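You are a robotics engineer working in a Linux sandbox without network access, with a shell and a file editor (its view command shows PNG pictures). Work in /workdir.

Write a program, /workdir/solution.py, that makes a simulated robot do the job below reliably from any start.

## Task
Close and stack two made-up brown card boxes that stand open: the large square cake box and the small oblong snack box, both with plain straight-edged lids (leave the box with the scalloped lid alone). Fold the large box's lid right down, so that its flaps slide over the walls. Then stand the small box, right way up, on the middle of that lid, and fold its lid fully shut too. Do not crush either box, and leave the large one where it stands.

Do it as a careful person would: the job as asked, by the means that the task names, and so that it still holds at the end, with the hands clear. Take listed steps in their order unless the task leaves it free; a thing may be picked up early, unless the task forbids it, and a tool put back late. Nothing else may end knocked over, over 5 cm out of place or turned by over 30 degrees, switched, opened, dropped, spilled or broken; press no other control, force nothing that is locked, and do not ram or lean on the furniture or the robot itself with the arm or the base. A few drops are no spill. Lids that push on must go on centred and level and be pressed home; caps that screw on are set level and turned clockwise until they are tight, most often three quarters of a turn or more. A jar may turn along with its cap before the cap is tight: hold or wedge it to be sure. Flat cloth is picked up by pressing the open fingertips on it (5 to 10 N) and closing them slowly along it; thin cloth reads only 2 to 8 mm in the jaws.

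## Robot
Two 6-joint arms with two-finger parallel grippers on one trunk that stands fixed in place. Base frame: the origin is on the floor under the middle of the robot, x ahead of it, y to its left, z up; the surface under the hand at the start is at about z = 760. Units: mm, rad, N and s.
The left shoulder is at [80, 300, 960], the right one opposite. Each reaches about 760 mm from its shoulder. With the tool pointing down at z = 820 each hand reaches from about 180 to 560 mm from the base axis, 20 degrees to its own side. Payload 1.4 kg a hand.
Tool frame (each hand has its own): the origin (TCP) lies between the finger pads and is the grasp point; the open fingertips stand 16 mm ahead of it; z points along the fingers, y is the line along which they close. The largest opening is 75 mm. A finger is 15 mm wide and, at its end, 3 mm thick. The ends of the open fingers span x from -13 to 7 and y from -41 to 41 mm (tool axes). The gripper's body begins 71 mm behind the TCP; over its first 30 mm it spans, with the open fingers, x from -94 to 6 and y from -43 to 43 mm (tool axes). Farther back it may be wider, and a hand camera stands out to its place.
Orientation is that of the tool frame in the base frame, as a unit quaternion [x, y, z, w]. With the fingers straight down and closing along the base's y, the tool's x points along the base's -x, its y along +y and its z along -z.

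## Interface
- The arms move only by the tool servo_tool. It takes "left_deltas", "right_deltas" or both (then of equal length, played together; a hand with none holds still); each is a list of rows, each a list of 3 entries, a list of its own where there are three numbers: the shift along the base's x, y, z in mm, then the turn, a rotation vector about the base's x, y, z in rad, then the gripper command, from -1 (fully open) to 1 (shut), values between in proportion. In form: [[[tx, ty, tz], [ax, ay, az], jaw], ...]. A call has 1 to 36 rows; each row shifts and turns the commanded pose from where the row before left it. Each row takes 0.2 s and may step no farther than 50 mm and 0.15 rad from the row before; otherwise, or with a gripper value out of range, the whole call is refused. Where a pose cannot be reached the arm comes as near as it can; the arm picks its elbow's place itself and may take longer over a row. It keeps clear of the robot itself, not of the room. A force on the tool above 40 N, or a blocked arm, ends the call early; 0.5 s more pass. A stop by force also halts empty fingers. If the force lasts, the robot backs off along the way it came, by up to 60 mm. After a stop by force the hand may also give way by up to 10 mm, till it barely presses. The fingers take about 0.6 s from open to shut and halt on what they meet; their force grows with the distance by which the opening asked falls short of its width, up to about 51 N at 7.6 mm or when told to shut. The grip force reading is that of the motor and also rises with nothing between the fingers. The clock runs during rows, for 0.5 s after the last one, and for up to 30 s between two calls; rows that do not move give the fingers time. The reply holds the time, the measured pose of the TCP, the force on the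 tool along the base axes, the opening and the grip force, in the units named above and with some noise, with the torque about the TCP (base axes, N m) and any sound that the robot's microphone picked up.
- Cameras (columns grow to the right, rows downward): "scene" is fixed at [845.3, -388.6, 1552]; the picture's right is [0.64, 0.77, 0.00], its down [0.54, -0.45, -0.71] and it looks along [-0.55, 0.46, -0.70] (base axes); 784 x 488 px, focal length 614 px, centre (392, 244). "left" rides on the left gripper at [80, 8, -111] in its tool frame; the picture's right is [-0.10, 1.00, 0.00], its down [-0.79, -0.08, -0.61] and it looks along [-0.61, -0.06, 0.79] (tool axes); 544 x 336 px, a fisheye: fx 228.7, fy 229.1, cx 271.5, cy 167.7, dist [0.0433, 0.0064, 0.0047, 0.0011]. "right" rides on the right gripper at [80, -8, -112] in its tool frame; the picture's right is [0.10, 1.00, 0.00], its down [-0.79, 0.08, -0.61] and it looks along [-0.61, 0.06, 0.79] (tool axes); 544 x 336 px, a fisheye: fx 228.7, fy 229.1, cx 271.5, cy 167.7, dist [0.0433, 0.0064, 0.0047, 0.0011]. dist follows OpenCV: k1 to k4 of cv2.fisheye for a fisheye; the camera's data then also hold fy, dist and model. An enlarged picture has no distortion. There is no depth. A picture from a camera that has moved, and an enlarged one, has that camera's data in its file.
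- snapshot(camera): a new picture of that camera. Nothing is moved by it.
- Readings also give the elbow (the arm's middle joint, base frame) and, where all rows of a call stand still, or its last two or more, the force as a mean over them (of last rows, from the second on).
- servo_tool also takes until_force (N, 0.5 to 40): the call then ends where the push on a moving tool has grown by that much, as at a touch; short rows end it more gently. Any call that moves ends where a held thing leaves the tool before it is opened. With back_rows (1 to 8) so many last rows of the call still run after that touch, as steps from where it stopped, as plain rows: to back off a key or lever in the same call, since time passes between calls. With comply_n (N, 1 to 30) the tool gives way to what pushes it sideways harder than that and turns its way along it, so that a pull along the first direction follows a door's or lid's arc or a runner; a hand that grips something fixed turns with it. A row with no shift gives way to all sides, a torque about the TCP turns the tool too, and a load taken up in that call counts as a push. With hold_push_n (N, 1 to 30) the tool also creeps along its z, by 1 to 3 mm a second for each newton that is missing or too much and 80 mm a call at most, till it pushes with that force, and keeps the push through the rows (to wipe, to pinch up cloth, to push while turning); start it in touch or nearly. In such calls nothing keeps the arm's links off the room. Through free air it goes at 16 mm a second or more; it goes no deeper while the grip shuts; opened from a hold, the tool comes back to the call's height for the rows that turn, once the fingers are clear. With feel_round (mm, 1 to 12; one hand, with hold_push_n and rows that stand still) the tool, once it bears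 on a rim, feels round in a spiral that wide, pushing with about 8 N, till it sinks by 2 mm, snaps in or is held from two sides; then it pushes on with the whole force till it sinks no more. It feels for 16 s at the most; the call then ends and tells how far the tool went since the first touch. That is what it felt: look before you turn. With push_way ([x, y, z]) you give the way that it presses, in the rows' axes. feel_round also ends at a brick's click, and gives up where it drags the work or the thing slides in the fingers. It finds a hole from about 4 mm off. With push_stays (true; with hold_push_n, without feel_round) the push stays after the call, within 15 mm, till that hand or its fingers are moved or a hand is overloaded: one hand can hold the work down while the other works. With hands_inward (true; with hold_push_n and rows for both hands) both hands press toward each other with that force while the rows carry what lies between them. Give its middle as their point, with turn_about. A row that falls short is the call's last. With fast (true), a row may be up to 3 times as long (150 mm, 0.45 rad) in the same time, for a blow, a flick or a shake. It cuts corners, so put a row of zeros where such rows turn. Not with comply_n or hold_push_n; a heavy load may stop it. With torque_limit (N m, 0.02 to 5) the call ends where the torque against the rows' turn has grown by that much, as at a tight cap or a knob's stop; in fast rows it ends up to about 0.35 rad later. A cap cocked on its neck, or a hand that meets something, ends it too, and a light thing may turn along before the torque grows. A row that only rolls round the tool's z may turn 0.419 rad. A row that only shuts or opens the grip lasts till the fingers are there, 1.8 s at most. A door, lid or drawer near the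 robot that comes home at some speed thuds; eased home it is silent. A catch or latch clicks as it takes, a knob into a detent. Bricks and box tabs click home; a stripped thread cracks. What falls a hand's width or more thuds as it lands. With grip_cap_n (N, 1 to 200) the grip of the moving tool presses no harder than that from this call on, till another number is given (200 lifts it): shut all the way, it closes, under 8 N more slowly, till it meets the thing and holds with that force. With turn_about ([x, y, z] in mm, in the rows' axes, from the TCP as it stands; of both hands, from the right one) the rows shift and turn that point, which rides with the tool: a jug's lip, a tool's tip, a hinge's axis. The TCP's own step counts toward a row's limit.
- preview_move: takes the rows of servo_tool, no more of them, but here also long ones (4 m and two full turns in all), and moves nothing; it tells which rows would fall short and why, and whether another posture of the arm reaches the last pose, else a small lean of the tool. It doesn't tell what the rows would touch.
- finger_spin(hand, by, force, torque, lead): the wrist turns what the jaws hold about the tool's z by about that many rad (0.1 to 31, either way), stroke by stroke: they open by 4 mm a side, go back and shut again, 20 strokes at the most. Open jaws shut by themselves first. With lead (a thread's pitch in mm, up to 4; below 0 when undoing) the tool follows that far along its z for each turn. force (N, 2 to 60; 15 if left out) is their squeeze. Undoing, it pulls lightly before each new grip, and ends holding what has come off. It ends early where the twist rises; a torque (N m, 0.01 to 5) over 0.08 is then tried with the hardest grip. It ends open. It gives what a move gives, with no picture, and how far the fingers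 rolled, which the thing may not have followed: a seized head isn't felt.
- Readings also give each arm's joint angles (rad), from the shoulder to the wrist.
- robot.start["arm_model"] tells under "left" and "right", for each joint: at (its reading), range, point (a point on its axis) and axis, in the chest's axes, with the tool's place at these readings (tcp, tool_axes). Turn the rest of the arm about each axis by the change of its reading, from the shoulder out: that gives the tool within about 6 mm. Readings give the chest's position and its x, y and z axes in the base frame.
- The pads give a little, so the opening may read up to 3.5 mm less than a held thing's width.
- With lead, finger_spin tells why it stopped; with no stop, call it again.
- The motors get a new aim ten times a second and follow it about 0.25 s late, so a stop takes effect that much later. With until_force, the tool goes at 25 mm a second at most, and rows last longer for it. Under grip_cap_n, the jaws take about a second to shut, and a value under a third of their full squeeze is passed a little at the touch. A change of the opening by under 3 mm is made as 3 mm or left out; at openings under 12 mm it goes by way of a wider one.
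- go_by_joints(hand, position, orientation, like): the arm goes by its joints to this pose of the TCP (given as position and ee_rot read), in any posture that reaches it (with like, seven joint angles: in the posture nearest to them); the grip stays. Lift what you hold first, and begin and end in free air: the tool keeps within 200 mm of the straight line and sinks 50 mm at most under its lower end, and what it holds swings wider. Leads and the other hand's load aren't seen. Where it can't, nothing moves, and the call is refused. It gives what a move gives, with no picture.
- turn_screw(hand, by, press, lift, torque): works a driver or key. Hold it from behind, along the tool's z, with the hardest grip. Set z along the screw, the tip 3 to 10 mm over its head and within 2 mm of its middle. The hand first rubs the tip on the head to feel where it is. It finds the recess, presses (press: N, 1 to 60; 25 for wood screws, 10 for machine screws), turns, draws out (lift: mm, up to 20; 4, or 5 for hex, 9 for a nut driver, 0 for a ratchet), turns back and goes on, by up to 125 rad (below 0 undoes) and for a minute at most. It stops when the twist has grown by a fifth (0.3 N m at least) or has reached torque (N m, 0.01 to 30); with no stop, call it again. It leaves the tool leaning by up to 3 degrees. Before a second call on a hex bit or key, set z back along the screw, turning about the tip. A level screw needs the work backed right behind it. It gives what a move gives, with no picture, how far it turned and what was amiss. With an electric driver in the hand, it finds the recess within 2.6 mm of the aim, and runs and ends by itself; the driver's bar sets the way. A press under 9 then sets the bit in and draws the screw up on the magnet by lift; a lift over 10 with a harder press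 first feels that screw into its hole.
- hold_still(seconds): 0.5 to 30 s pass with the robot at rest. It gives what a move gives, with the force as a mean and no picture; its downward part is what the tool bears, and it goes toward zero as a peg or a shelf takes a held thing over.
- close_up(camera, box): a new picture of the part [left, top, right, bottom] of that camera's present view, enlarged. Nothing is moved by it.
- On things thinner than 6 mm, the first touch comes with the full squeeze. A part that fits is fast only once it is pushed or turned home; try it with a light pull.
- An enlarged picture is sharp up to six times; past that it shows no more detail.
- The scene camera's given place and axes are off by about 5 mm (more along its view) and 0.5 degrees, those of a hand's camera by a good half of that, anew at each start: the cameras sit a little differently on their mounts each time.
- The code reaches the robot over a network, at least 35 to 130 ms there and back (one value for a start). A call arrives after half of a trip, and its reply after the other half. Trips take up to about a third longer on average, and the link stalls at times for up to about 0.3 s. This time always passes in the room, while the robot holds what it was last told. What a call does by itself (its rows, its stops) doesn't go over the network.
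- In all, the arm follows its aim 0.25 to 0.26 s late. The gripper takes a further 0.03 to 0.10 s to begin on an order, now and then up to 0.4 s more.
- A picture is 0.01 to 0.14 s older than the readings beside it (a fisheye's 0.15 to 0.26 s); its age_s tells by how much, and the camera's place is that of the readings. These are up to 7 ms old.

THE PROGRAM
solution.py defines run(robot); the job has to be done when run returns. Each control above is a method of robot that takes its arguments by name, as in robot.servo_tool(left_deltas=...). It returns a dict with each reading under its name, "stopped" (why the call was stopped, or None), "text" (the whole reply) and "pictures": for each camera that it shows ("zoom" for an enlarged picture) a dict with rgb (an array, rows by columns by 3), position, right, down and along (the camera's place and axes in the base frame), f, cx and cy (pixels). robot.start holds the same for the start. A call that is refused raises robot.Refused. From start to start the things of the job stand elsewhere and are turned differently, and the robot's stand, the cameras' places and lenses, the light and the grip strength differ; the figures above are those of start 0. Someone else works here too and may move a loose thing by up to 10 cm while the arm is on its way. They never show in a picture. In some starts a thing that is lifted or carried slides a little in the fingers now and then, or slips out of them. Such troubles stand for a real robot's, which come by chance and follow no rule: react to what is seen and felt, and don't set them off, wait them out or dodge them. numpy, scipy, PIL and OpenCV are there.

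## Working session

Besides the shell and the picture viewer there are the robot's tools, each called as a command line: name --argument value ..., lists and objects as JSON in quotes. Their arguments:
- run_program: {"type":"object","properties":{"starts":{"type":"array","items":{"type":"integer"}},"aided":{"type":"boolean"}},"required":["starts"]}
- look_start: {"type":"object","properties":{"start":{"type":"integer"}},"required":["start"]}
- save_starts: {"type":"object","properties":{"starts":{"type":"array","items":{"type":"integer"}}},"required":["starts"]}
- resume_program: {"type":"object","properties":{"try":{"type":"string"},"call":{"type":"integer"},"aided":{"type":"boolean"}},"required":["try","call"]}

Start 0 reads:
t: 0.0
left_position: [398.1, 300.4, 885.0]
left_ee_rot: [0.002, 1.0, 0.003, 0.003]
left_contact_force: [0.6, 0.0, 0.0]
left_wrist_torque: [-0.01, -0.06, 0.01]
left_width: 74.9
left_finger_force: 0.1
left_joint angles: [0.002, 0.466, 0.0, 1.627, 1.042, 1.578, -0.003]
left_elbow: [199.1, 299.9, 1196.1]
right_position: [397.4, -302.7, 884.4]
right_ee_rot: [0.0, 1.0, -0.003, 0.001]
right_contact_force: [-0.9, 0.9, 0.9]
right_wrist_torque: [0.01, 0.02, -0.01]
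right_width: 74.9
right_finger_force: 0.0
right_joint angles: [-0.003, 0.468, 0.0, 1.628, 1.044, 1.578, -0.003]
right_elbow: [198.9, -299.9, 1196.0]
chest position: [-0.2, -0.1, 959.9]
chest axes: [[1.0, 0.0, 0.0], [0.0, 1.0, 0.0], [0.0, 0.0, 1.0]]
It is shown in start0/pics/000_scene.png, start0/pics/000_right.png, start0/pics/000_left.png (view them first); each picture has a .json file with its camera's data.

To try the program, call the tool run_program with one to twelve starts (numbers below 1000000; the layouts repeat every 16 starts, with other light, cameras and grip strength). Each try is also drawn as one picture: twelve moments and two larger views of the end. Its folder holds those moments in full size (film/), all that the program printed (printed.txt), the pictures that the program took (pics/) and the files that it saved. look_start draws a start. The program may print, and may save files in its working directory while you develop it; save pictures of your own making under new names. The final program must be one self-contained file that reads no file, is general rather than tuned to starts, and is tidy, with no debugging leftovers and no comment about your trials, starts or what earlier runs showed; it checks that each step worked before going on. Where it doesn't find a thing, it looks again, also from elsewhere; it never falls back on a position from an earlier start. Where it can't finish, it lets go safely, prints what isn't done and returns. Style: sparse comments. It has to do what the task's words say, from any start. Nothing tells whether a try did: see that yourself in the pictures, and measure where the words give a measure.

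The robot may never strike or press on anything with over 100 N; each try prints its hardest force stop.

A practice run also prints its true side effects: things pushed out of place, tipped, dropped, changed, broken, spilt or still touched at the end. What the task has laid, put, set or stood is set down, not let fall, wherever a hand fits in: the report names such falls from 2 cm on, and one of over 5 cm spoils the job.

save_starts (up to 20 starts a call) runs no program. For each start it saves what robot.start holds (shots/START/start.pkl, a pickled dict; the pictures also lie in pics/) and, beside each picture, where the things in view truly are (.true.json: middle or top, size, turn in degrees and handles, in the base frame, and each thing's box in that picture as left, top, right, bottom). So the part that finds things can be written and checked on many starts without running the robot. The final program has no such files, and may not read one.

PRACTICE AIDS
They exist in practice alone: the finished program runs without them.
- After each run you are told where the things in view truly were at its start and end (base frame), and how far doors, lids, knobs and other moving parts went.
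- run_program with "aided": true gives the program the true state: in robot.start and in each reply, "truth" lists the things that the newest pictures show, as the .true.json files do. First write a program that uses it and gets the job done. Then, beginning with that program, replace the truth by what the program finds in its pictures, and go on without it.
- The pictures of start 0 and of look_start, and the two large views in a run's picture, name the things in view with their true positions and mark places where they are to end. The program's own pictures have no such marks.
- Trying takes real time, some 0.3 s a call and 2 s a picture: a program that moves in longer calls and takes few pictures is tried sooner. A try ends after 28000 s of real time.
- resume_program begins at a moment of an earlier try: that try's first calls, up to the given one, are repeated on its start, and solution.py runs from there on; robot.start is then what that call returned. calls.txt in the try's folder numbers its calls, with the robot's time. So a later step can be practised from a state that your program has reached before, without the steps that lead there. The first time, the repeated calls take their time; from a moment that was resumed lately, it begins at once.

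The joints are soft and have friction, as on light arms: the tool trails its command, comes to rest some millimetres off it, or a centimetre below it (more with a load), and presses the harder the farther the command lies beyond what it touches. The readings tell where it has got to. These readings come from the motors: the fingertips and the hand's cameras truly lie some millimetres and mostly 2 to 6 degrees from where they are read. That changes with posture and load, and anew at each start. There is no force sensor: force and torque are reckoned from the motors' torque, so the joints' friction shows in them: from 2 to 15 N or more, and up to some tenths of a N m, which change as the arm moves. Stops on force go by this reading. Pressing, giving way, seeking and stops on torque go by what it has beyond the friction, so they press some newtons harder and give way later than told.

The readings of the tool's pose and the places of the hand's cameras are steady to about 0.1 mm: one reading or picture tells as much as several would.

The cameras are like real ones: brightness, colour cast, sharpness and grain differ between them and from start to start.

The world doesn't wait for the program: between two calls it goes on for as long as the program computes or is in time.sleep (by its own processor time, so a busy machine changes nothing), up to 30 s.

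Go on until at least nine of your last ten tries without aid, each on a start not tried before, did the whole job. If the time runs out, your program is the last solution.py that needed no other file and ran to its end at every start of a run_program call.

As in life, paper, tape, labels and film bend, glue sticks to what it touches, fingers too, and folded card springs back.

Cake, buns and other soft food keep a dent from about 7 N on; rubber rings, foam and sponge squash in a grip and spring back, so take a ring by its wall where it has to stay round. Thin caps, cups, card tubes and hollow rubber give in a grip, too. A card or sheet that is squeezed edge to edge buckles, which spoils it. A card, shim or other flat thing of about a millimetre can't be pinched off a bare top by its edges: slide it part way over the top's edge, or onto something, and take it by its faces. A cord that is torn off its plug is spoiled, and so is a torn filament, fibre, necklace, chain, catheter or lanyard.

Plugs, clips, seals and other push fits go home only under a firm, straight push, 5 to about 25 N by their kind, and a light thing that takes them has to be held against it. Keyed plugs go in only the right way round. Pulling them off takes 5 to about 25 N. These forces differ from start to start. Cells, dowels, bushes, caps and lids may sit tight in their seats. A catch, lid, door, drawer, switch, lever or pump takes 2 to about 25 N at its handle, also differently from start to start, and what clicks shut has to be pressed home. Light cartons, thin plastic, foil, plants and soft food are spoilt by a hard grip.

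```bash
cd /workdir; ls -laR . | head -50; cat start0/pics/*.json; nproc; free -g; python3 -V; pip list 2>/dev/null
```

```text
.:
total 16
drwxr-xr-x  4 agent agent 4096 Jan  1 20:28 .
drwxr-xr-x 22 root  root  4096 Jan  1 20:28 ..
drwxr-xr-x  2 agent agent 4096 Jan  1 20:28 pics
drwxr-xr-x  3 agent agent 4096 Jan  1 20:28 start0

./pics:
total 8
drwxr-xr-x 2 agent agent 4096 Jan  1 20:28 .
drwxr-xr-x 4 agent agent 4096 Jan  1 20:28 ..

./start0:
total 12
drwxr-xr-x 3 agent agent 4096 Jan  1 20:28 .
drwxr-xr-x 4 agent agent 4096 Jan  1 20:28 ..
drwxr-xr-x 2 agent agent 4096 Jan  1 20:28 pics

./start0/pics:
total 1172
drwxr-xr-x 2 agent agent   4096 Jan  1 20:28 .
drwxr-xr-x 3 agent agent   4096 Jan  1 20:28 ..
-rw-r--r-- 1 agent agent    271 Jan  1  1970 000_left.json
-rw-r--r-- 1 agent agent 296866 Jan  1  1970 000_left.png
-rw-r--r-- 1 agent agent    270 Jan  1  1970 000_right.json
-rw-r--r-- 1 agent agent 295687 Jan  1  1970 000_right.png
-rw-r--r-- 1 agent agent    196 Jan  1  1970 000_scene.json
-rw-r--r-- 1 agent agent 577917 Jan  1  1970 000_scene.png
{"position": [317.2, 309.8, 996.1], "right": [0.1038, 0.9945, 0.0066], "down": [0.7829, -0.0859, 0.6163], "along": [0.6135, -0.0588, -0.7875], "f": 228.7, "cx": 271.5, "cy": 167.7, "fy": 229.1, "dist": [0.0433, 0.0064, 0.0047, 0.0011], "model": "fisheye", "age_s": 0.202}{"position": [316.9, -309.4, 995.6], "right": [-0.0969, 0.9952, -0.0079], "down": [0.7859, 0.0815, 0.6129], "along": [0.6107, 0.0532, -0.79], "f": 228.7, "cx": 271.5, "cy": 167.7, "fy": 229.1, "dist": [0.0433, 0.0064, 0.0047, 0.0011], "model": "fisheye", "age_s": 0.198}{"position": [845.3, -388.6, 1552.0], "right": [0.6417, 0.7669, 0.0], "down": [0.5383, -0.4504, -0.7123], "along": [-0.5463, 0.4571, -0.7019], "f": 613.9, "cx": 392.0, "cy": 244.0, "age_s":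 0.113}2
               total        used        free      shared  buff/cache   available
Mem:               3           0           3           0           0           3
Swap:              0           0           0
Python 3.13.15
```

View /workdir/start0/pics/000_scene.png

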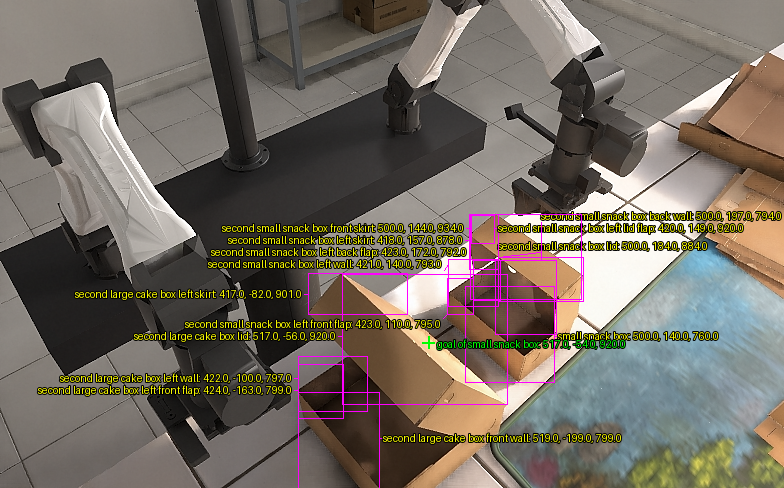

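View /workdir/start0/pics/000_left.png

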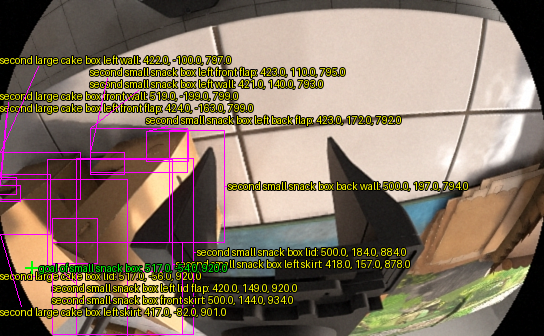

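View /workdir/start0/pics/000_right.png

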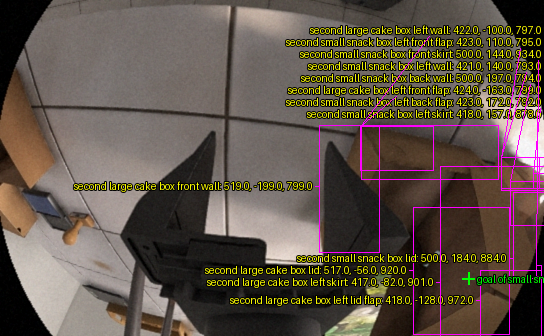

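save_starts --starts '[0,1,2,3,4,5,6,7,8,9,10,11,12,13,14,15]'

```text
shots/0: start.pkl, pics/000_scene.true.json, pics/000_right.true.json, pics/000_left.true.json
shots/1: start.pkl, pics/000_scene.true.json, pics/000_right.true.json, pics/000_left.true.json
shots/2: start.pkl, pics/000_scene.true.json, pics/000_right.true.json, pics/000_left.true.json
shots/3: start.pkl, pics/000_scene.true.json, pics/000_right.true.json, pics/000_left.true.json
shots/4: start.pkl, pics/000_scene.true.json, pics/000_right.true.json, pics/000_left.true.json
shots/5: start.pkl, pics/000_scene.true.json, pics/000_right.true.json, pics/000_left.true.json
shots/6: start.pkl, pics/000_scene.true.json, pics/000_right.true.json, pics/000_left.true.json
shots/7: start.pkl, pics/000_scene.true.json, pics/000_right.true.json, pics/000_left.true.json
shots/8: start.pkl, pics/000_scene.true.json, pics/000_right.true.json, pics/000_left.true.json
shots/9: start.pkl, pics/000_scene.true.json, pics/000_right.true.json, pics/000_left.true.json
shots/10: start.pkl, pics/000_scene.true.json, pics/000_right.true.json, pics/000_left.true.json
shots/11: start.pkl, pics/000_scene.true.json, pics/000_right.true.json, pics/000_left.true.json
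shots/12: start.pkl, pics/000_scene.true.json, pics/000_right.true.json, pics/000_left.true.json
shots/13: start.pkl, pics/000_scene.true.json, pics/000_right.true.json, pics/000_left.true.json
shots/14: start.pkl, pics/000_scene.true.json, pics/000_right.true.json, pics/000_left.true.json
shots/15: start.pkl, pics/000_scene.true.json, pics/000_right.true.json, pics/000_left.true.json
```

```bash
cd /workdir; ls -R shots | head -30; cat shots/0/pics/*scene*.true.json; python3 -c "
import numpy, scipy, cv2, PIL; print(numpy.__version__, scipy.__version__, cv2.__version__, PIL.__version__)"; python3 -c "import matplotlib"; python3 -c "import numba"; which gcc g++ cc
```

```text
shots:
0
1
10
11
12
13
14
15
2
3
4
5
6
7
8
9

shots/0:
pics
start.pkl

shots/0/pics:
000_left.json
000_left.png
000_left.true.json
000_right.json
000_right.png
000_right.true.json
000_scene.json
{"time_s": 0.0, "things": [{"name": "second large cake box lid", "centre": [517.0, -56.0, 920.0], "handles": [[516.0, -111.0, 1003.0]], "moves": "turns", "axis": [1.0, 0.0, 0.02], "pivot": [519.0, 0.0, 838.0], "now": 34.4, "shut_open": [90.0, -30.0], "box": [342, 274, 507, 404]}, {"name": "small snack box", "centre": [500.0, 140.0, 760.0], "size": [156.0, 112.0, 1.0], "yaw": 0.0, "tilt": 0, "foot_top_z": [760.0, 761.0], "box": [465, 286, 554, 382]}, {"name": "top of the cake box stack", "top": [517.0, -54.0, 920.0], "size": [193.0, 196.0], "yaw": 0.0}, {"name": "second small snack box lid", "centre": [500.0, 184.0, 884.0], "handles": [[500.0, 171.0, 940.0]], "moves": "turns", "axis": [1.0, 0.0, 0.0], "pivot": [500.0, 197.0, 828.0], "now": 14.0, "shut_open": [90.0, -30.0], "box": [498, 257, 583, 301]}, {"name": "second small snack box left skirt", "centre": [418.0, 157.0, 878.0], "handles": [[418.0, 139.0,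 873.0]], "moves": "turns", "axis": [0.0, -0.23, 0.97], "pivot": [419.0, 183.0, 884.0], "now": 89.3, "shut_open": [0.0, 90.0], "box": [469, 214, 498, 269]}, {"name": "second small snack box left lid flap", "centre": [420.0, 149.0, 920.0], "moves": "turns", "axis": [0.0, -0.98, -0.22], "pivot": [420.0, 147.0, 934.0], "now": 89.3, "shut_open": [0.0, 90.0], "box": [471, 215, 494, 243]}, {"name": "second small snack box left back flap", "centre": [423.0, 172.0, 792.0], "moves": "turns", "axis": [0.0, 0.01, 1.0], "pivot": [423.0, 196.0, 794.0], "now": 89.6, "shut_open": [0.0, 90.0], "box": [473, 260, 500, 300]}, {"name": "second large cake box left front flap", "centre": [424.0, -163.0, 799.0], "moves": "turns", "axis": [0.02, 0.01, -1.0], "pivot": [424.0, -198.0, 798.0], "now": 89.7, "shut_open": [0.0, 90.0], "box": [298, 364, 343, 418]}, {"name": "second small snack box back wall", "centre": [500.0, 197.0, 794.0], "handles": [[500.0, 197.0, 820.0]], "moves": "turns", "axis": [1.0, 0.0, 0.0], "pivot": [500.0, 196.0, 761.0], "now": 89.3, "shut_open": [0.0, 90.0], "box": [495, 260, 556, 334]}, {"name": "second large cake box front wall", "centre": [519.0, -199.0, 799.0], "handles": [[519.0, -199.0, 828.0]], "moves": "turns", "axis": [-1.0, 0.0, -0.02], "pivot": [520.0, -198.0, 763.0], "now": 89.3, "shut_open": [0.0, 90.0], "box": [298, 392, 379, 488]}, {"name": "second small snack box left wall", "centre": [421.0, 140.0, 793.0], "handles": [[421.0, 140.0, 818.0]], "moves": "turns", "axis": [0.0, 1.0, 0.0], "pivot": [422.0, 140.0, 761.0], "now": 89.3, "shut_open": [0.0, 90.0], "box": [448, 259, 498, 306]}, {"name": "second small snack box front skirt", "centre": [500.0, 144.0, 934.0], "handles": [[500.0, 125.0, 930.0]], "moves": "turns", "axis": [1.0, 0.0, 0.0], "pivot": [500.0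, 170.0, 940.0], "now": 89.3, "shut_open": [0.0, 90.0], "box": [470, 214, 581, 299]}, {"name": "second large cake box left lid flap", "centre": [418.0, -128.0, 972.0], "moves": "turns", "axis": [0.01, -0.84, -0.55], "pivot": [418.0, -135.0, 986.0], "now": 89.3, "shut_open": [0.0, 90.0]}, {"name": "second small snack box left front flap", "centre": [423.0, 110.0, 795.0], "moves": "turns", "axis": [0.0, 0.01, -1.0], "pivot": [423.0, 83.0, 794.0], "now": 89.6, "shut_open": [0.0, 90.0], "box": [447, 278, 473, 314]}, {"name": "second large cake box left wall", "centre": [422.0, -100.0, 797.0], "handles": [[421.0, -100.0, 826.0]], "moves": "turns", "axis": [0.0, 1.0, 0.0], "pivot": [424.0, -100.0, 761.0], "now": 89.3, "shut_open": [0.0, 90.0], "box": [298, 356, 367, 411]}, {"name": "second large cake box left skirt", "centre": [417.0, -82.0, 901.0], "handles": [[417.0, -101.0, 888.0]], "moves": "turns", "axis": [-0.01, -0.56, 0.83], "pivot": [418.0, -56.0, 918.0], "now": 89.3, "shut_open": [0.0, 90.0], "box": [308, 273, 407, 314]}]}2.3.5 1.16.1 4.12.0 12.3.0Traceback (most recent call last):
  File "<string>", line 1, in <module>
    import matplotlib
ModuleNotFoundError: No module named 'matplotlib'
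Traceback (most recent call last):
  File "<string>", line 1, in <module>
    import numba
ModuleNotFoundError: No module named 'numba'
which: no gcc in (/usr/local/sbin:/usr/local/bin:/usr/sbin:/usr/bin:/sbin:/bin)
which: no g++ in (/usr/local/sbin:/usr/local/bin:/usr/sbin:/usr/bin:/sbin:/bin)
which: no cc in (/usr/local/sbin:/usr/local/bin:/usr/sbin:/usr/bin:/sbin:/bin)
```

```bash
cd /workdir; cat > show.py <<'E'
import json,pickle,glob,sys
import numpy as np, cv2
for s in range(16):
    th={}
    for c in ['scene','left','right']:
        for t in json.load(open(f'shots/{s}/pics/000_{c}.true.json'))['things']:
            th[t['name']]=t
    st=pickle.load(open(f'shots/{s}/start.pkl','rb'))
    print('==',s, st['pictures']['scene']['position'], st['left_position'],st['right_position'])
    for n,t in th.items():
        if n.endswith(' lid') or 'moves' not in t:
            print('  ',{k:v for k,v in t.items() if k not in('box','moves','shut_open')})
E
python3 show.py; python3 - <<'E'
import cv2,numpy as np,pickle
ims=[cv2.imread(f'/workdir/shots/{s}/pics/000_scene.png') for s in range(16)]
for k in range(4):
    a=ims[k*4:k*4+4]
    cv2.imwrite(f'/workdir/m{k}.png',np.vstack([np.hstack(a[:2]),np.hstack(a[2:])]))
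st=pickle.load(open('/workdir/shots/0/start.pkl','rb'))
for k,v in st.items():
    if k!='pictures': print(k,v)
print({k:{a:b for a,b in v.items() if a!='rgb'} for k,v in st['pictures'].items()})
E
```

```text
== 0 [ 845.3 -388.6 1552. ] [398.1, 300.4, 885.0] [397.4, -302.7, 884.4]
   {'name': 'second large cake box lid', 'centre': [517.0, -56.0, 920.0], 'handles': [[516.0, -111.0, 1003.0]], 'axis': [1.0, 0.0, 0.02], 'pivot': [519.0, 0.0, 838.0], 'now': 34.4}
   {'name': 'small snack box', 'centre': [500.0, 140.0, 760.0], 'size': [156.0, 112.0, 1.0], 'yaw': 0.0, 'tilt': 0, 'foot_top_z': [760.0, 761.0]}
   {'name': 'top of the cake box stack', 'top': [517.0, -54.0, 920.0], 'size': [193.0, 196.0], 'yaw': 0.0}
   {'name': 'second small snack box lid', 'centre': [500.0, 184.0, 884.0], 'handles': [[500.0, 171.0, 940.0]], 'axis': [1.0, 0.0, 0.0], 'pivot': [500.0, 197.0, 828.0], 'now': 14.0}
== 1 [1432.5  102.3 1580.8] [397.1, 302.8, 884.8] [397.2, -300.9, 884.1]
   {'name': 'second large cake box lid', 'centre': [517.0, -6.0, 920.0], 'handles': [[516.0, -61.0, 1003.0]], 'axis': [1.0, 0.0, 0.02], 'pivot': [519.0, 50.0, 838.0], 'now': 34.4}
   {'name': 'small snack box', 'centre': [500.0, 190.0, 760.0], 'size': [156.0, 112.0, 1.0], 'yaw': 0.0, 'tilt': 0, 'foot_top_z': [760.0, 761.0]}
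   {'name': 'top of the cake box stack', 'top': [517.0, -4.0, 920.0], 'size': [193.0, 196.0], 'yaw': 0.0}
   {'name': 'second small snack box lid', 'centre': [500.0, 234.0, 884.0], 'handles': [[500.0, 221.0, 940.0]], 'axis': [1.0, 0.0, 0.0], 'pivot': [500.0, 247.0, 828.0], 'now': 14.0}
== 2 [ 790.  -344.5 1583.3] [397.0, 301.8, 885.7] [397.7, -302.3, 884.3]
   {'name': 'second large cake box lid', 'centre': [467.0, -106.0, 920.0], 'handles': [[466.0, -161.0, 1003.0]], 'axis': [1.0, 0.0, 0.02], 'pivot': [469.0, -50.0, 838.0], 'now': 34.4}
   {'name': 'small snack box', 'centre': [450.0, 90.0, 760.0], 'size': [156.0, 112.0, 1.0], 'yaw': 0.0, 'tilt': 0, 'foot_top_z': [760.0, 761.0]}
   {'name': 'top of the cake box stack', 'top': [467.0, -104.0, 920.0], 'size': [193.0, 196.0], 'yaw': 0.0}
   {'name': 'second small snack box lid', 'centre': [450.0, 134.0, 884.0], 'handles': [[450.0, 121.0, 940.0]], 'axis': [1.0, 0.0, 0.0], 'pivot': [450.0, 147.0, 828.0], 'now': 14.0}
   {'name': 'large cake box', 'centre': [470.0, -150.0, 762.0], 'size': [193.0, 196.0, 1.0], 'yaw': 0.0, 'tilt': 1, 'foot_top_z': [760.0, 764.0]}
== 3 [1616.2 -509.5 1811. ] [398.0, 300.2, 885.0] [397.5, -301.5, 875.9]
   {'name': 'second large cake box lid', 'centre': [467.0, -156.0, 920.0], 'handles': [[466.0, -211.0, 1003.0]], 'axis': [1.0, 0.0, 0.02], 'pivot': [469.0, -100.0, 838.0], 'now': 34.4}
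   {'name': 'small snack box', 'centre': [450.0, 40.0, 760.0], 'size': [156.0, 112.0, 1.0], 'yaw': 0.0, 'tilt': 0, 'foot_top_z': [760.0, 761.0]}
   {'name': 'top of the cake box stack', 'top': [467.0, -154.0, 920.0], 'size': [193.0, 196.0], 'yaw': 0.0}
   {'name': 'second small snack box lid', 'centre': [450.0, 84.0, 884.0], 'handles': [[450.0, 71.0, 940.0]], 'axis': [1.0, 0.0, 0.0], 'pivot': [450.0, 97.0, 828.0], 'now': 14.0}
   {'name': 'large cake box', 'centre': [470.0, -200.0, 762.0], 'size': [193.0, 196.0, 1.0], 'yaw': 0.0, 'tilt': 1, 'foot_top_z': [760.0, 764.0]}
== 4 [ 935.5 -357.2 1547.8] [397.5, 300.7, 885.5] [397.4, -297.4, 884.0]
   {'name': 'second large cake box lid', 'centre': [567.0, -56.0, 920.0], 'handles': [[566.0, -111.0, 1003.0]], 'axis': [1.0, 0.0, 0.02], 'pivot': [569.0, 0.0, 838.0], 'now': 34.4}
   {'name': 'small snack box', 'centre': [550.0, 140.0, 760.0], 'size': [156.0, 112.0, 1.0], 'yaw': 0.0, 'tilt': 0, 'foot_top_z': [760.0, 761.0]}
   {'name': 'top of the cake box stack', 'top': [567.0, -54.0, 920.0], 'size': [193.0, 196.0], 'yaw': 0.0}
   {'name': 'second small snack box lid', 'centre': [550.0, 184.0, 884.0], 'handles': [[550.0, 171.0, 940.0]], 'axis': [1.0, 0.0, 0.0], 'pivot': [550.0, 197.0, 828.0], 'now': 14.0}
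== 5 [ 890.5  -27.7 1645.7] [398.3, 299.6, 885.5] [398.4, -301.9, 884.5]
   {'name': 'second large cake box lid', 'centre': [517.0, -106.0, 920.0], 'handles': [[516.0, -161.0, 1003.0]], 'axis': [1.0, 0.0, 0.02], 'pivot': [519.0, -50.0, 838.0], 'now': 34.4}
   {'name': 'small snack box', 'centre': [500.0, 90.0, 760.0], 'size': [156.0, 112.0, 1.0], 'yaw': 0.0, 'tilt': 0, 'foot_top_z': [760.0, 761.0]}
   {'name': 'top of the cake box stack', 'top': [517.0, -104.0, 920.0], 'size': [193.0, 196.0], 'yaw': 0.0}
   {'name': 'second small snack box lid', 'centre': [500.0, 134.0, 884.0], 'handles': [[500.0, 121.0, 940.0]], 'axis': [1.0, 0.0, 0.0], 'pivot': [500.0, 147.0, 828.0], 'now': 14.0}
   {'name': 'large cake box', 'centre': [520.0, -150.0, 762.0], 'size': [193.0, 196.0, 1.0], 'yaw': 0.0, 'tilt': 1, 'foot_top_z': [760.0, 764.0]}
== 6 [ 302.7 -479.3 1656. ] [394.0, 302.9, 890.2] [307.7, -301.6, 885.0]
   {'name': 'second large cake box lid', 'centre': [567.0, -156.0, 920.0], 'handles': [[566.0, -211.0, 1003.0]], 'axis': [1.0, 0.0, 0.02], 'pivot': [569.0, -100.0, 838.0], 'now': 34.4}
   {'name': 'small snack box', 'centre': [550.0, 40.0, 760.0], 'size': [156.0, 112.0, 1.0], 'yaw': 0.0, 'tilt': 0, 'foot_top_z': [760.0, 761.0]}
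   {'name': 'top of the cake box stack', 'top': [567.0, -154.0, 920.0], 'size': [193.0, 196.0], 'yaw': 0.0}
   {'name': 'second small snack box lid', 'centre': [550.0, 84.0, 884.0], 'handles': [[550.0, 71.0, 940.0]], 'axis': [1.0, 0.0, 0.0], 'pivot': [550.0, 97.0, 828.0], 'now': 14.0}
== 7 [ 971.5 -302.2 1556. ] [397.5, 299.9, 885.5] [397.3, -302.4, 884.4]
   {'name': 'second large cake box lid', 'centre': [567.0, -106.0, 920.0], 'handles': [[566.0, -161.0, 1003.0]], 'axis': [1.0, 0.0, 0.02], 'pivot': [569.0, -50.0, 838.0], 'now': 34.4}
   {'name': 'small snack box', 'centre': [550.0, 90.0, 760.0], 'size': [156.0, 112.0, 1.0], 'yaw': 0.0, 'tilt': 0, 'foot_top_z': [760.0, 761.0]}
   {'name': 'top of the cake box stack', 'top': [567.0, -104.0, 920.0], 'size': [193.0, 196.0], 'yaw': 0.0}
   {'name': 'second small snack box lid', 'centre': [550.0, 134.0, 884.0], 'handles': [[550.0, 121.0, 940.0]], 'axis': [1.0, 0.0, 0.0], 'pivot': [550.0, 147.0, 828.0], 'now': 14.0}
== 8 [1129.8 -291.1 1431.1] [397.1, 299.6, 885.7] [306.9, -300.2, 884.7]
   {'name': 'second large cake box lid', 'centre': [567.0, -156.0, 920.0], 'handles': [[566.0, -211.0, 1003.0]], 'axis': [1.0, 0.0, 0.02], 'pivot': [569.0, -100.0, 838.0], 'now': 34.4}
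   {'name': 'small snack box', 'centre': [550.0, 40.0, 760.0], 'size': [156.0, 112.0, 1.0], 'yaw': 0.0, 'tilt': 0, 'foot_top_z': [760.0, 761.0]}
   {'name': 'top of the cake box stack', 'top': [567.0, -154.0, 920.0], 'size': [193.0, 196.0], 'yaw': 0.0}
   {'name': 'second small snack box lid', 'centre': [550.0, 84.0, 884.0], 'handles': [[550.0, 71.0, 940.0]], 'axis': [1.0, 0.0, 0.0], 'pivot': [550.0, 97.0, 828.0], 'now': 14.0}
== 9 [1126.8   83.  1893.3] [398.0, 302.9, 885.1] [399.6, -300.3, 884.6]
   {'name': 'second large cake box lid', 'centre': [467.0, -6.0, 920.0], 'handles': [[466.0, -61.0, 1003.0]], 'axis': [1.0, 0.0, 0.02], 'pivot': [469.0, 50.0, 838.0], 'now': 34.4}
   {'name': 'small snack box', 'centre': [450.0, 190.0, 760.0], 'size': [156.0, 112.0, 1.0], 'yaw': 0.0, 'tilt': 0, 'foot_top_z': [760.0, 761.0]}
   {'name': 'top of the cake box stack', 'top': [467.0, -4.0, 920.0], 'size': [193.0, 196.0], 'yaw': 0.0}
   {'name': 'second small snack box lid', 'centre': [450.0, 234.0, 884.0], 'handles': [[450.0, 221.0, 940.0]], 'axis': [1.0, 0.0, 0.0], 'pivot': [450.0, 247.0, 828.0], 'now': 14.0}
== 10 [ 701.7 -433.3 1573.9] [398.8, 298.9, 886.9] [398.7, -300.1, 885.7]
   {'name': 'second large cake box lid', 'centre': [467.0, -56.0, 920.0], 'handles': [[466.0, -111.0, 1003.0]], 'axis': [1.0, 0.0, 0.02], 'pivot': [469.0, 0.0, 838.0], 'now': 34.4}
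   {'name': 'small snack box', 'centre': [450.0, 140.0, 760.0], 'size': [156.0, 112.0, 1.0], 'yaw': 0.0, 'tilt': 0, 'foot_top_z': [760.0, 761.0]}
   {'name': 'top of the cake box stack', 'top': [467.0, -54.0, 920.0], 'size': [193.0, 196.0], 'yaw': 0.0}
   {'name': 'second small snack box lid', 'centre': [450.0, 184.0, 884.0], 'handles': [[450.0, 171.0, 940.0]], 'axis': [1.0, 0.0, 0.0], 'pivot': [450.0, 197.0, 828.0], 'now': 14.0}
== 11 [ 924.1 -123.5 1513.5] [398.1, 299.3, 886.0] [397.5, -301.8, 884.4]
   {'name': 'second large cake box lid', 'centre': [417.0, -106.0, 920.0], 'handles': [[416.0, -161.0, 1003.0]], 'axis': [1.0, 0.0, 0.02], 'pivot': [419.0, -50.0, 838.0], 'now': 34.4}
   {'name': 'small snack box', 'centre': [400.0, 90.0, 760.0], 'size': [156.0, 112.0, 1.0], 'yaw': 0.0, 'tilt': 0, 'foot_top_z': [760.0, 761.0]}
   {'name': 'top of the cake box stack', 'top': [417.0, -104.0, 920.0], 'size': [193.0, 196.0], 'yaw': 0.0}
   {'name': 'second small snack box lid', 'centre': [400.0, 134.0, 884.0], 'handles': [[400.0, 121.0, 940.0]], 'axis': [1.0, 0.0, 0.0], 'pivot': [400.0, 147.0, 828.0], 'now': 14.0}
   {'name': 'large cake box', 'centre': [420.0, -150.0, 762.0], 'size': [193.0, 196.0, 1.0], 'yaw': 0.0, 'tilt': 1, 'foot_top_z': [760.0, 764.0]}
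== 12 [1115.9  -18.8 1436.7] [396.9, 299.2, 885.1] [303.7, -302.4, 884.5]
   {'name': 'second large cake box lid', 'centre': [517.0, -156.0, 920.0], 'handles': [[516.0, -211.0, 1003.0]], 'axis': [1.0, 0.0, 0.02], 'pivot': [519.0, -100.0, 838.0], 'now': 34.4}
   {'name': 'small snack box', 'centre': [500.0, 40.0, 760.0], 'size': [156.0, 112.0, 1.0], 'yaw': 0.0, 'tilt': 0, 'foot_top_z': [760.0, 761.0]}
   {'name': 'top of the cake box stack', 'top': [517.0, -154.0, 920.0], 'size': [193.0, 196.0], 'yaw': 0.0}
   {'name': 'second small snack box lid', 'centre': [500.0, 84.0, 884.0], 'handles': [[500.0, 71.0, 940.0]], 'axis': [1.0, 0.0, 0.0], 'pivot': [500.0, 97.0, 828.0], 'now': 14.0}
   {'name': 'large cake box', 'centre': [520.0, -200.0, 762.0], 'size': [193.0, 196.0, 1.0], 'yaw': 0.0, 'tilt': 1, 'foot_top_z': [760.0, 764.0]}
== 13 [1757.6  144.2 1811.6] [397.2, 299.6, 886.1] [308.1, -302.6, 885.0]
   {'name': 'second large cake box lid', 'centre': [517.0, -156.0, 920.0], 'handles': [[516.0, -211.0, 1003.0]], 'axis': [1.0, 0.0, 0.02], 'pivot': [519.0, -100.0, 838.0], 'now': 34.4}
   {'name': 'small snack box', 'centre': [500.0, 40.0, 760.0], 'size': [156.0, 112.0, 1.0], 'yaw': 0.0, 'tilt': 0, 'foot_top_z': [760.0, 761.0]}
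   {'name': 'top of the cake box stack', 'top': [517.0, -154.0, 920.0], 'size': [193.0, 196.0], 'yaw': 0.0}
   {'name': 'second small snack box lid', 'centre': [500.0, 84.0, 884.0], 'handles': [[500.0, 71.0, 940.0]], 'axis': [1.0, 0.0, 0.0], 'pivot': [500.0, 97.0, 828.0], 'now': 14.0}
   {'name': 'large cake box', 'centre': [520.0, -200.0, 762.0], 'size': [193.0, 196.0, 1.0], 'yaw': 0.0, 'tilt': 1, 'foot_top_z': [760.0, 764.0]}
== 14 [1230.4 -250.1 1662.7] [397.7, 301.4, 885.9] [397.7, -302.9, 884.5]
   {'name': 'second large cake box lid', 'centre': [417.0, -106.0, 920.0], 'handles': [[416.0, -161.0, 1003.0]], 'axis': [1.0, 0.0, 0.02], 'pivot': [419.0, -50.0, 838.0], 'now': 34.4}
   {'name': 'small snack box', 'centre': [400.0, 90.0, 760.0], 'size': [156.0, 112.0, 1.0], 'yaw': 0.0, 'tilt': 0, 'foot_top_z': [760.0, 761.0]}
   {'name': 'top of the cake box stack', 'top': [417.0, -104.0, 920.0], 'size': [193.0, 196.0], 'yaw': 0.0}
   {'name': 'second small snack box lid', 'centre': [400.0, 134.0, 884.0], 'handles': [[400.0, 121.0, 940.0]], 'axis': [1.0, 0.0, 0.0], 'pivot': [400.0, 147.0, 828.0], 'now': 14.0}
   {'name': 'large cake box', 'centre': [420.0, -150.0, 762.0], 'size': [193.0, 196.0, 1.0], 'yaw': 0.0, 'tilt': 1, 'foot_top_z': [760.0, 764.0]}
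== 15 [1057.2  -61.7 1917.9] [398.3, 300.3, 885.6] [398.3, -302.9, 884.6]
   {'name': 'second large cake box lid', 'centre': [467.0, -106.0, 920.0], 'handles': [[466.0, -161.0, 1003.0]], 'axis': [1.0, 0.0, 0.02], 'pivot': [469.0, -50.0, 838.0], 'now': 34.4}
   {'name': 'small snack box', 'centre': [450.0, 90.0, 760.0], 'size': [156.0, 112.0, 1.0], 'yaw': 0.0, 'tilt': 0, 'foot_top_z': [760.0, 761.0]}
   {'name': 'top of the cake box stack', 'top': [467.0, -104.0, 920.0], 'size': [193.0, 196.0], 'yaw': 0.0}
   {'name': 'second small snack box lid', 'centre': [450.0, 134.0, 884.0], 'handles': [[450.0, 121.0, 940.0]], 'axis': [1.0, 0.0, 0.0], 'pivot': [450.0, 147.0, 828.0], 'now': 14.0}
   {'name': 'large cake box', 'centre': [470.0, -150.0, 762.0], 'size': [193.0, 196.0, 1.0], 'yaw': 0.0, 'tilt': 1, 'foot_top_z': [760.0, 764.0]}
stopped None
text t: 0.0
left_position: [398.1, 300.4, 885.0]
left_ee_rot: [0.002, 1.0, 0.003, 0.003]
left_contact_force: [0.6, 0.0, 0.0]
left_wrist_torque: [-0.01, -0.06, 0.01]
left_width: 74.9
left_finger_force: 0.1
left_joint angles: [0.002, 0.466, 0.0, 1.627, 1.042, 1.578, -0.003]
left_elbow: [199.1, 299.9, 1196.1]
right_position: [397.4, -302.7, 884.4]
right_ee_rot: [0.0, 1.0, -0.003, 0.001]
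right_contact_force: [-0.9, 0.9, 0.9]
right_wrist_torque: [0.01, 0.02, -0.01]
right_width: 74.9
right_finger_force: 0.0
right_joint angles: [-0.003, 0.468, 0.0, 1.628, 1.044, 1.578, -0.003]
right_elbow: [198.9, -299.9, 1196.0]
chest position: [-0.2, -0.1, 959.9]
chest axes: [[1.0, 0.0, 0.0], [0.0, 1.0, 0.0], [0.0, 0.0, 1.0]]
t 0.0
left_position [398.1, 300.4, 885.0]
left_ee_rot [0.002, 1.0, 0.003, 0.003]
left_contact_force [0.6, 0.0, 0.0]
left_wrist_torque [-0.01, -0.06, 0.01]
left_width 74.9
left_finger_force 0.1
left_joint angles [0.002, 0.466, 0.0, 1.627, 1.042, 1.578, -0.003]
left_elbow [199.1, 299.9, 1196.1]
right_position [397.4, -302.7, 884.4]
right_ee_rot [0.0, 1.0, -0.003, 0.001]
right_contact_force [-0.9, 0.9, 0.9]
right_wrist_torque [0.01, 0.02, -0.01]
right_width 74.9
right_finger_force 0.0
right_joint angles [-0.003, 0.468, 0.0, 1.628, 1.044, 1.578, -0.003]
right_elbow [198.9, -299.9, 1196.0]
chest position [-0.2, -0.1, 959.9]
chest axes [[1.0, 0.0, 0.0], [0.0, 1.0, 0.0], [0.0, 0.0, 1.0]]
arm_model {'left': {'at': [0.00209, 0.46653, 0.0, 1.62734, 1.04266, 1.57725, -0.00384], 'range': [[-2.58309, 3.01942], [-1.53589, 2.05949], [0.0, 0.0], [0.03491, 3.05433], [-1.53589, 1.53589], [0.03491, 3.10669], [-2.05949, 2.05949]], 'point': [[60.0, 300.0, -40.9], [80.0, 299.9, 0.0], [80.0, 299.9, 0.0], [198.7, 299.7, 235.8], [441.0, 299.2, 165.4], [480.8, 299.1, 91.6], [441.5, 299.4, 56.1]], 'axis': [[0.0, 0.0, -1.0], [0.0021, 1.0, 0.0], [0.0, 0.0, 0.0], [0.0021, 1.0, 0.0], [0.0021, 1.0, 0.0], [1.0, -0.0021, 0.0052], [-0.0052, -0.0064, 1.0]], 'slides': [False, False, False, False, False, False, False], 'tcp': [398.2, 300.5, -75.1], 'tool_axes': [[-1.0, 0.0059, -0.0051], [0.0059, 1.0, 0.0065], [0.0052, 0.0064, -1.0]]}, 'right': {'at': [-0.00384, 0.46775, 0.0, 1.62857, 1.04423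, 1.5783, -0.00367], 'range': [[-2.58309, 3.01942], [-1.53589, 2.05949], [0.0, 0.0], [0.03491, 3.05433], [-1.53589, 1.53589], [0.03491, 3.10669], [-2.05949, 2.05949]], 'point': [[60.0, -300.0, -40.9], [80.0, -300.1, 0.0], [80.0, -300.1, 0.0], [199.0, -300.5, 235.6], [441.1, -301.4, 164.6], [480.6, -301.6, 90.7], [441.2, -301.7, 55.3]], 'axis': [[0.0, 0.0, 1.0], [0.0038, 1.0, 0.0], [0.0, 0.0, 0.0], [0.0038, 1.0, 0.0], [0.0038, 1.0, 0.0], [-1.0, 0.0038, -0.001], [0.0009, -0.0076, -1.0]], 'slides': [False, False, False, False, False, False, False], 'tcp': [397.3, -302.7, -75.7], 'tool_axes': [[-1.0, 0.0002, -0.0009], [0.0002, 1.0, -0.0076], [0.0009, -0.0076, -1.0]]}}
{'scene': {'position': array([ 845.3, -388.6, 1552. ]), 'right': array([0.6417, 0.7669, 0.    ]), 'down': array([ 0.5383, -0.4504, -0.7123]), 'along': array([-0.5463,  0.4571, -0.7019]), 'f': 613.9, 'cx': 392.0, 'cy': 244.0, 'age_s': 0.113}, 'right': {'position': array([ 316.9, -309.4,  995.6]), 'right': array([-0.0969,  0.9952, -0.0079]), 'down': array([0.7859, 0.0815, 0.6129]), 'along': array([ 0.6107,  0.0532, -0.79  ]), 'f': 228.7, 'cx': 271.5, 'cy': 167.7, 'fy': 229.1, 'dist': array([0.0433, 0.0064, 0.0047, 0.0011]), 'model': 'fisheye', 'age_s': 0.198}, 'left': {'position': array([317.2, 309.8, 996.1]), 'right': array([0.1038, 0.9945, 0.0066]), 'down': array([ 0.7829, -0.0859,  0.6163]), 'along': array([ 0.6135, -0.0588, -0.7875]), 'f': 228.7, 'cx': 271.5, 'cy': 167.7, 'fy': 229.1, 'dist': array([0.0433, 0.0064, 0.0047, 0.0011]), 'model': 'fisheye', 'age_s': 0.202}}
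```

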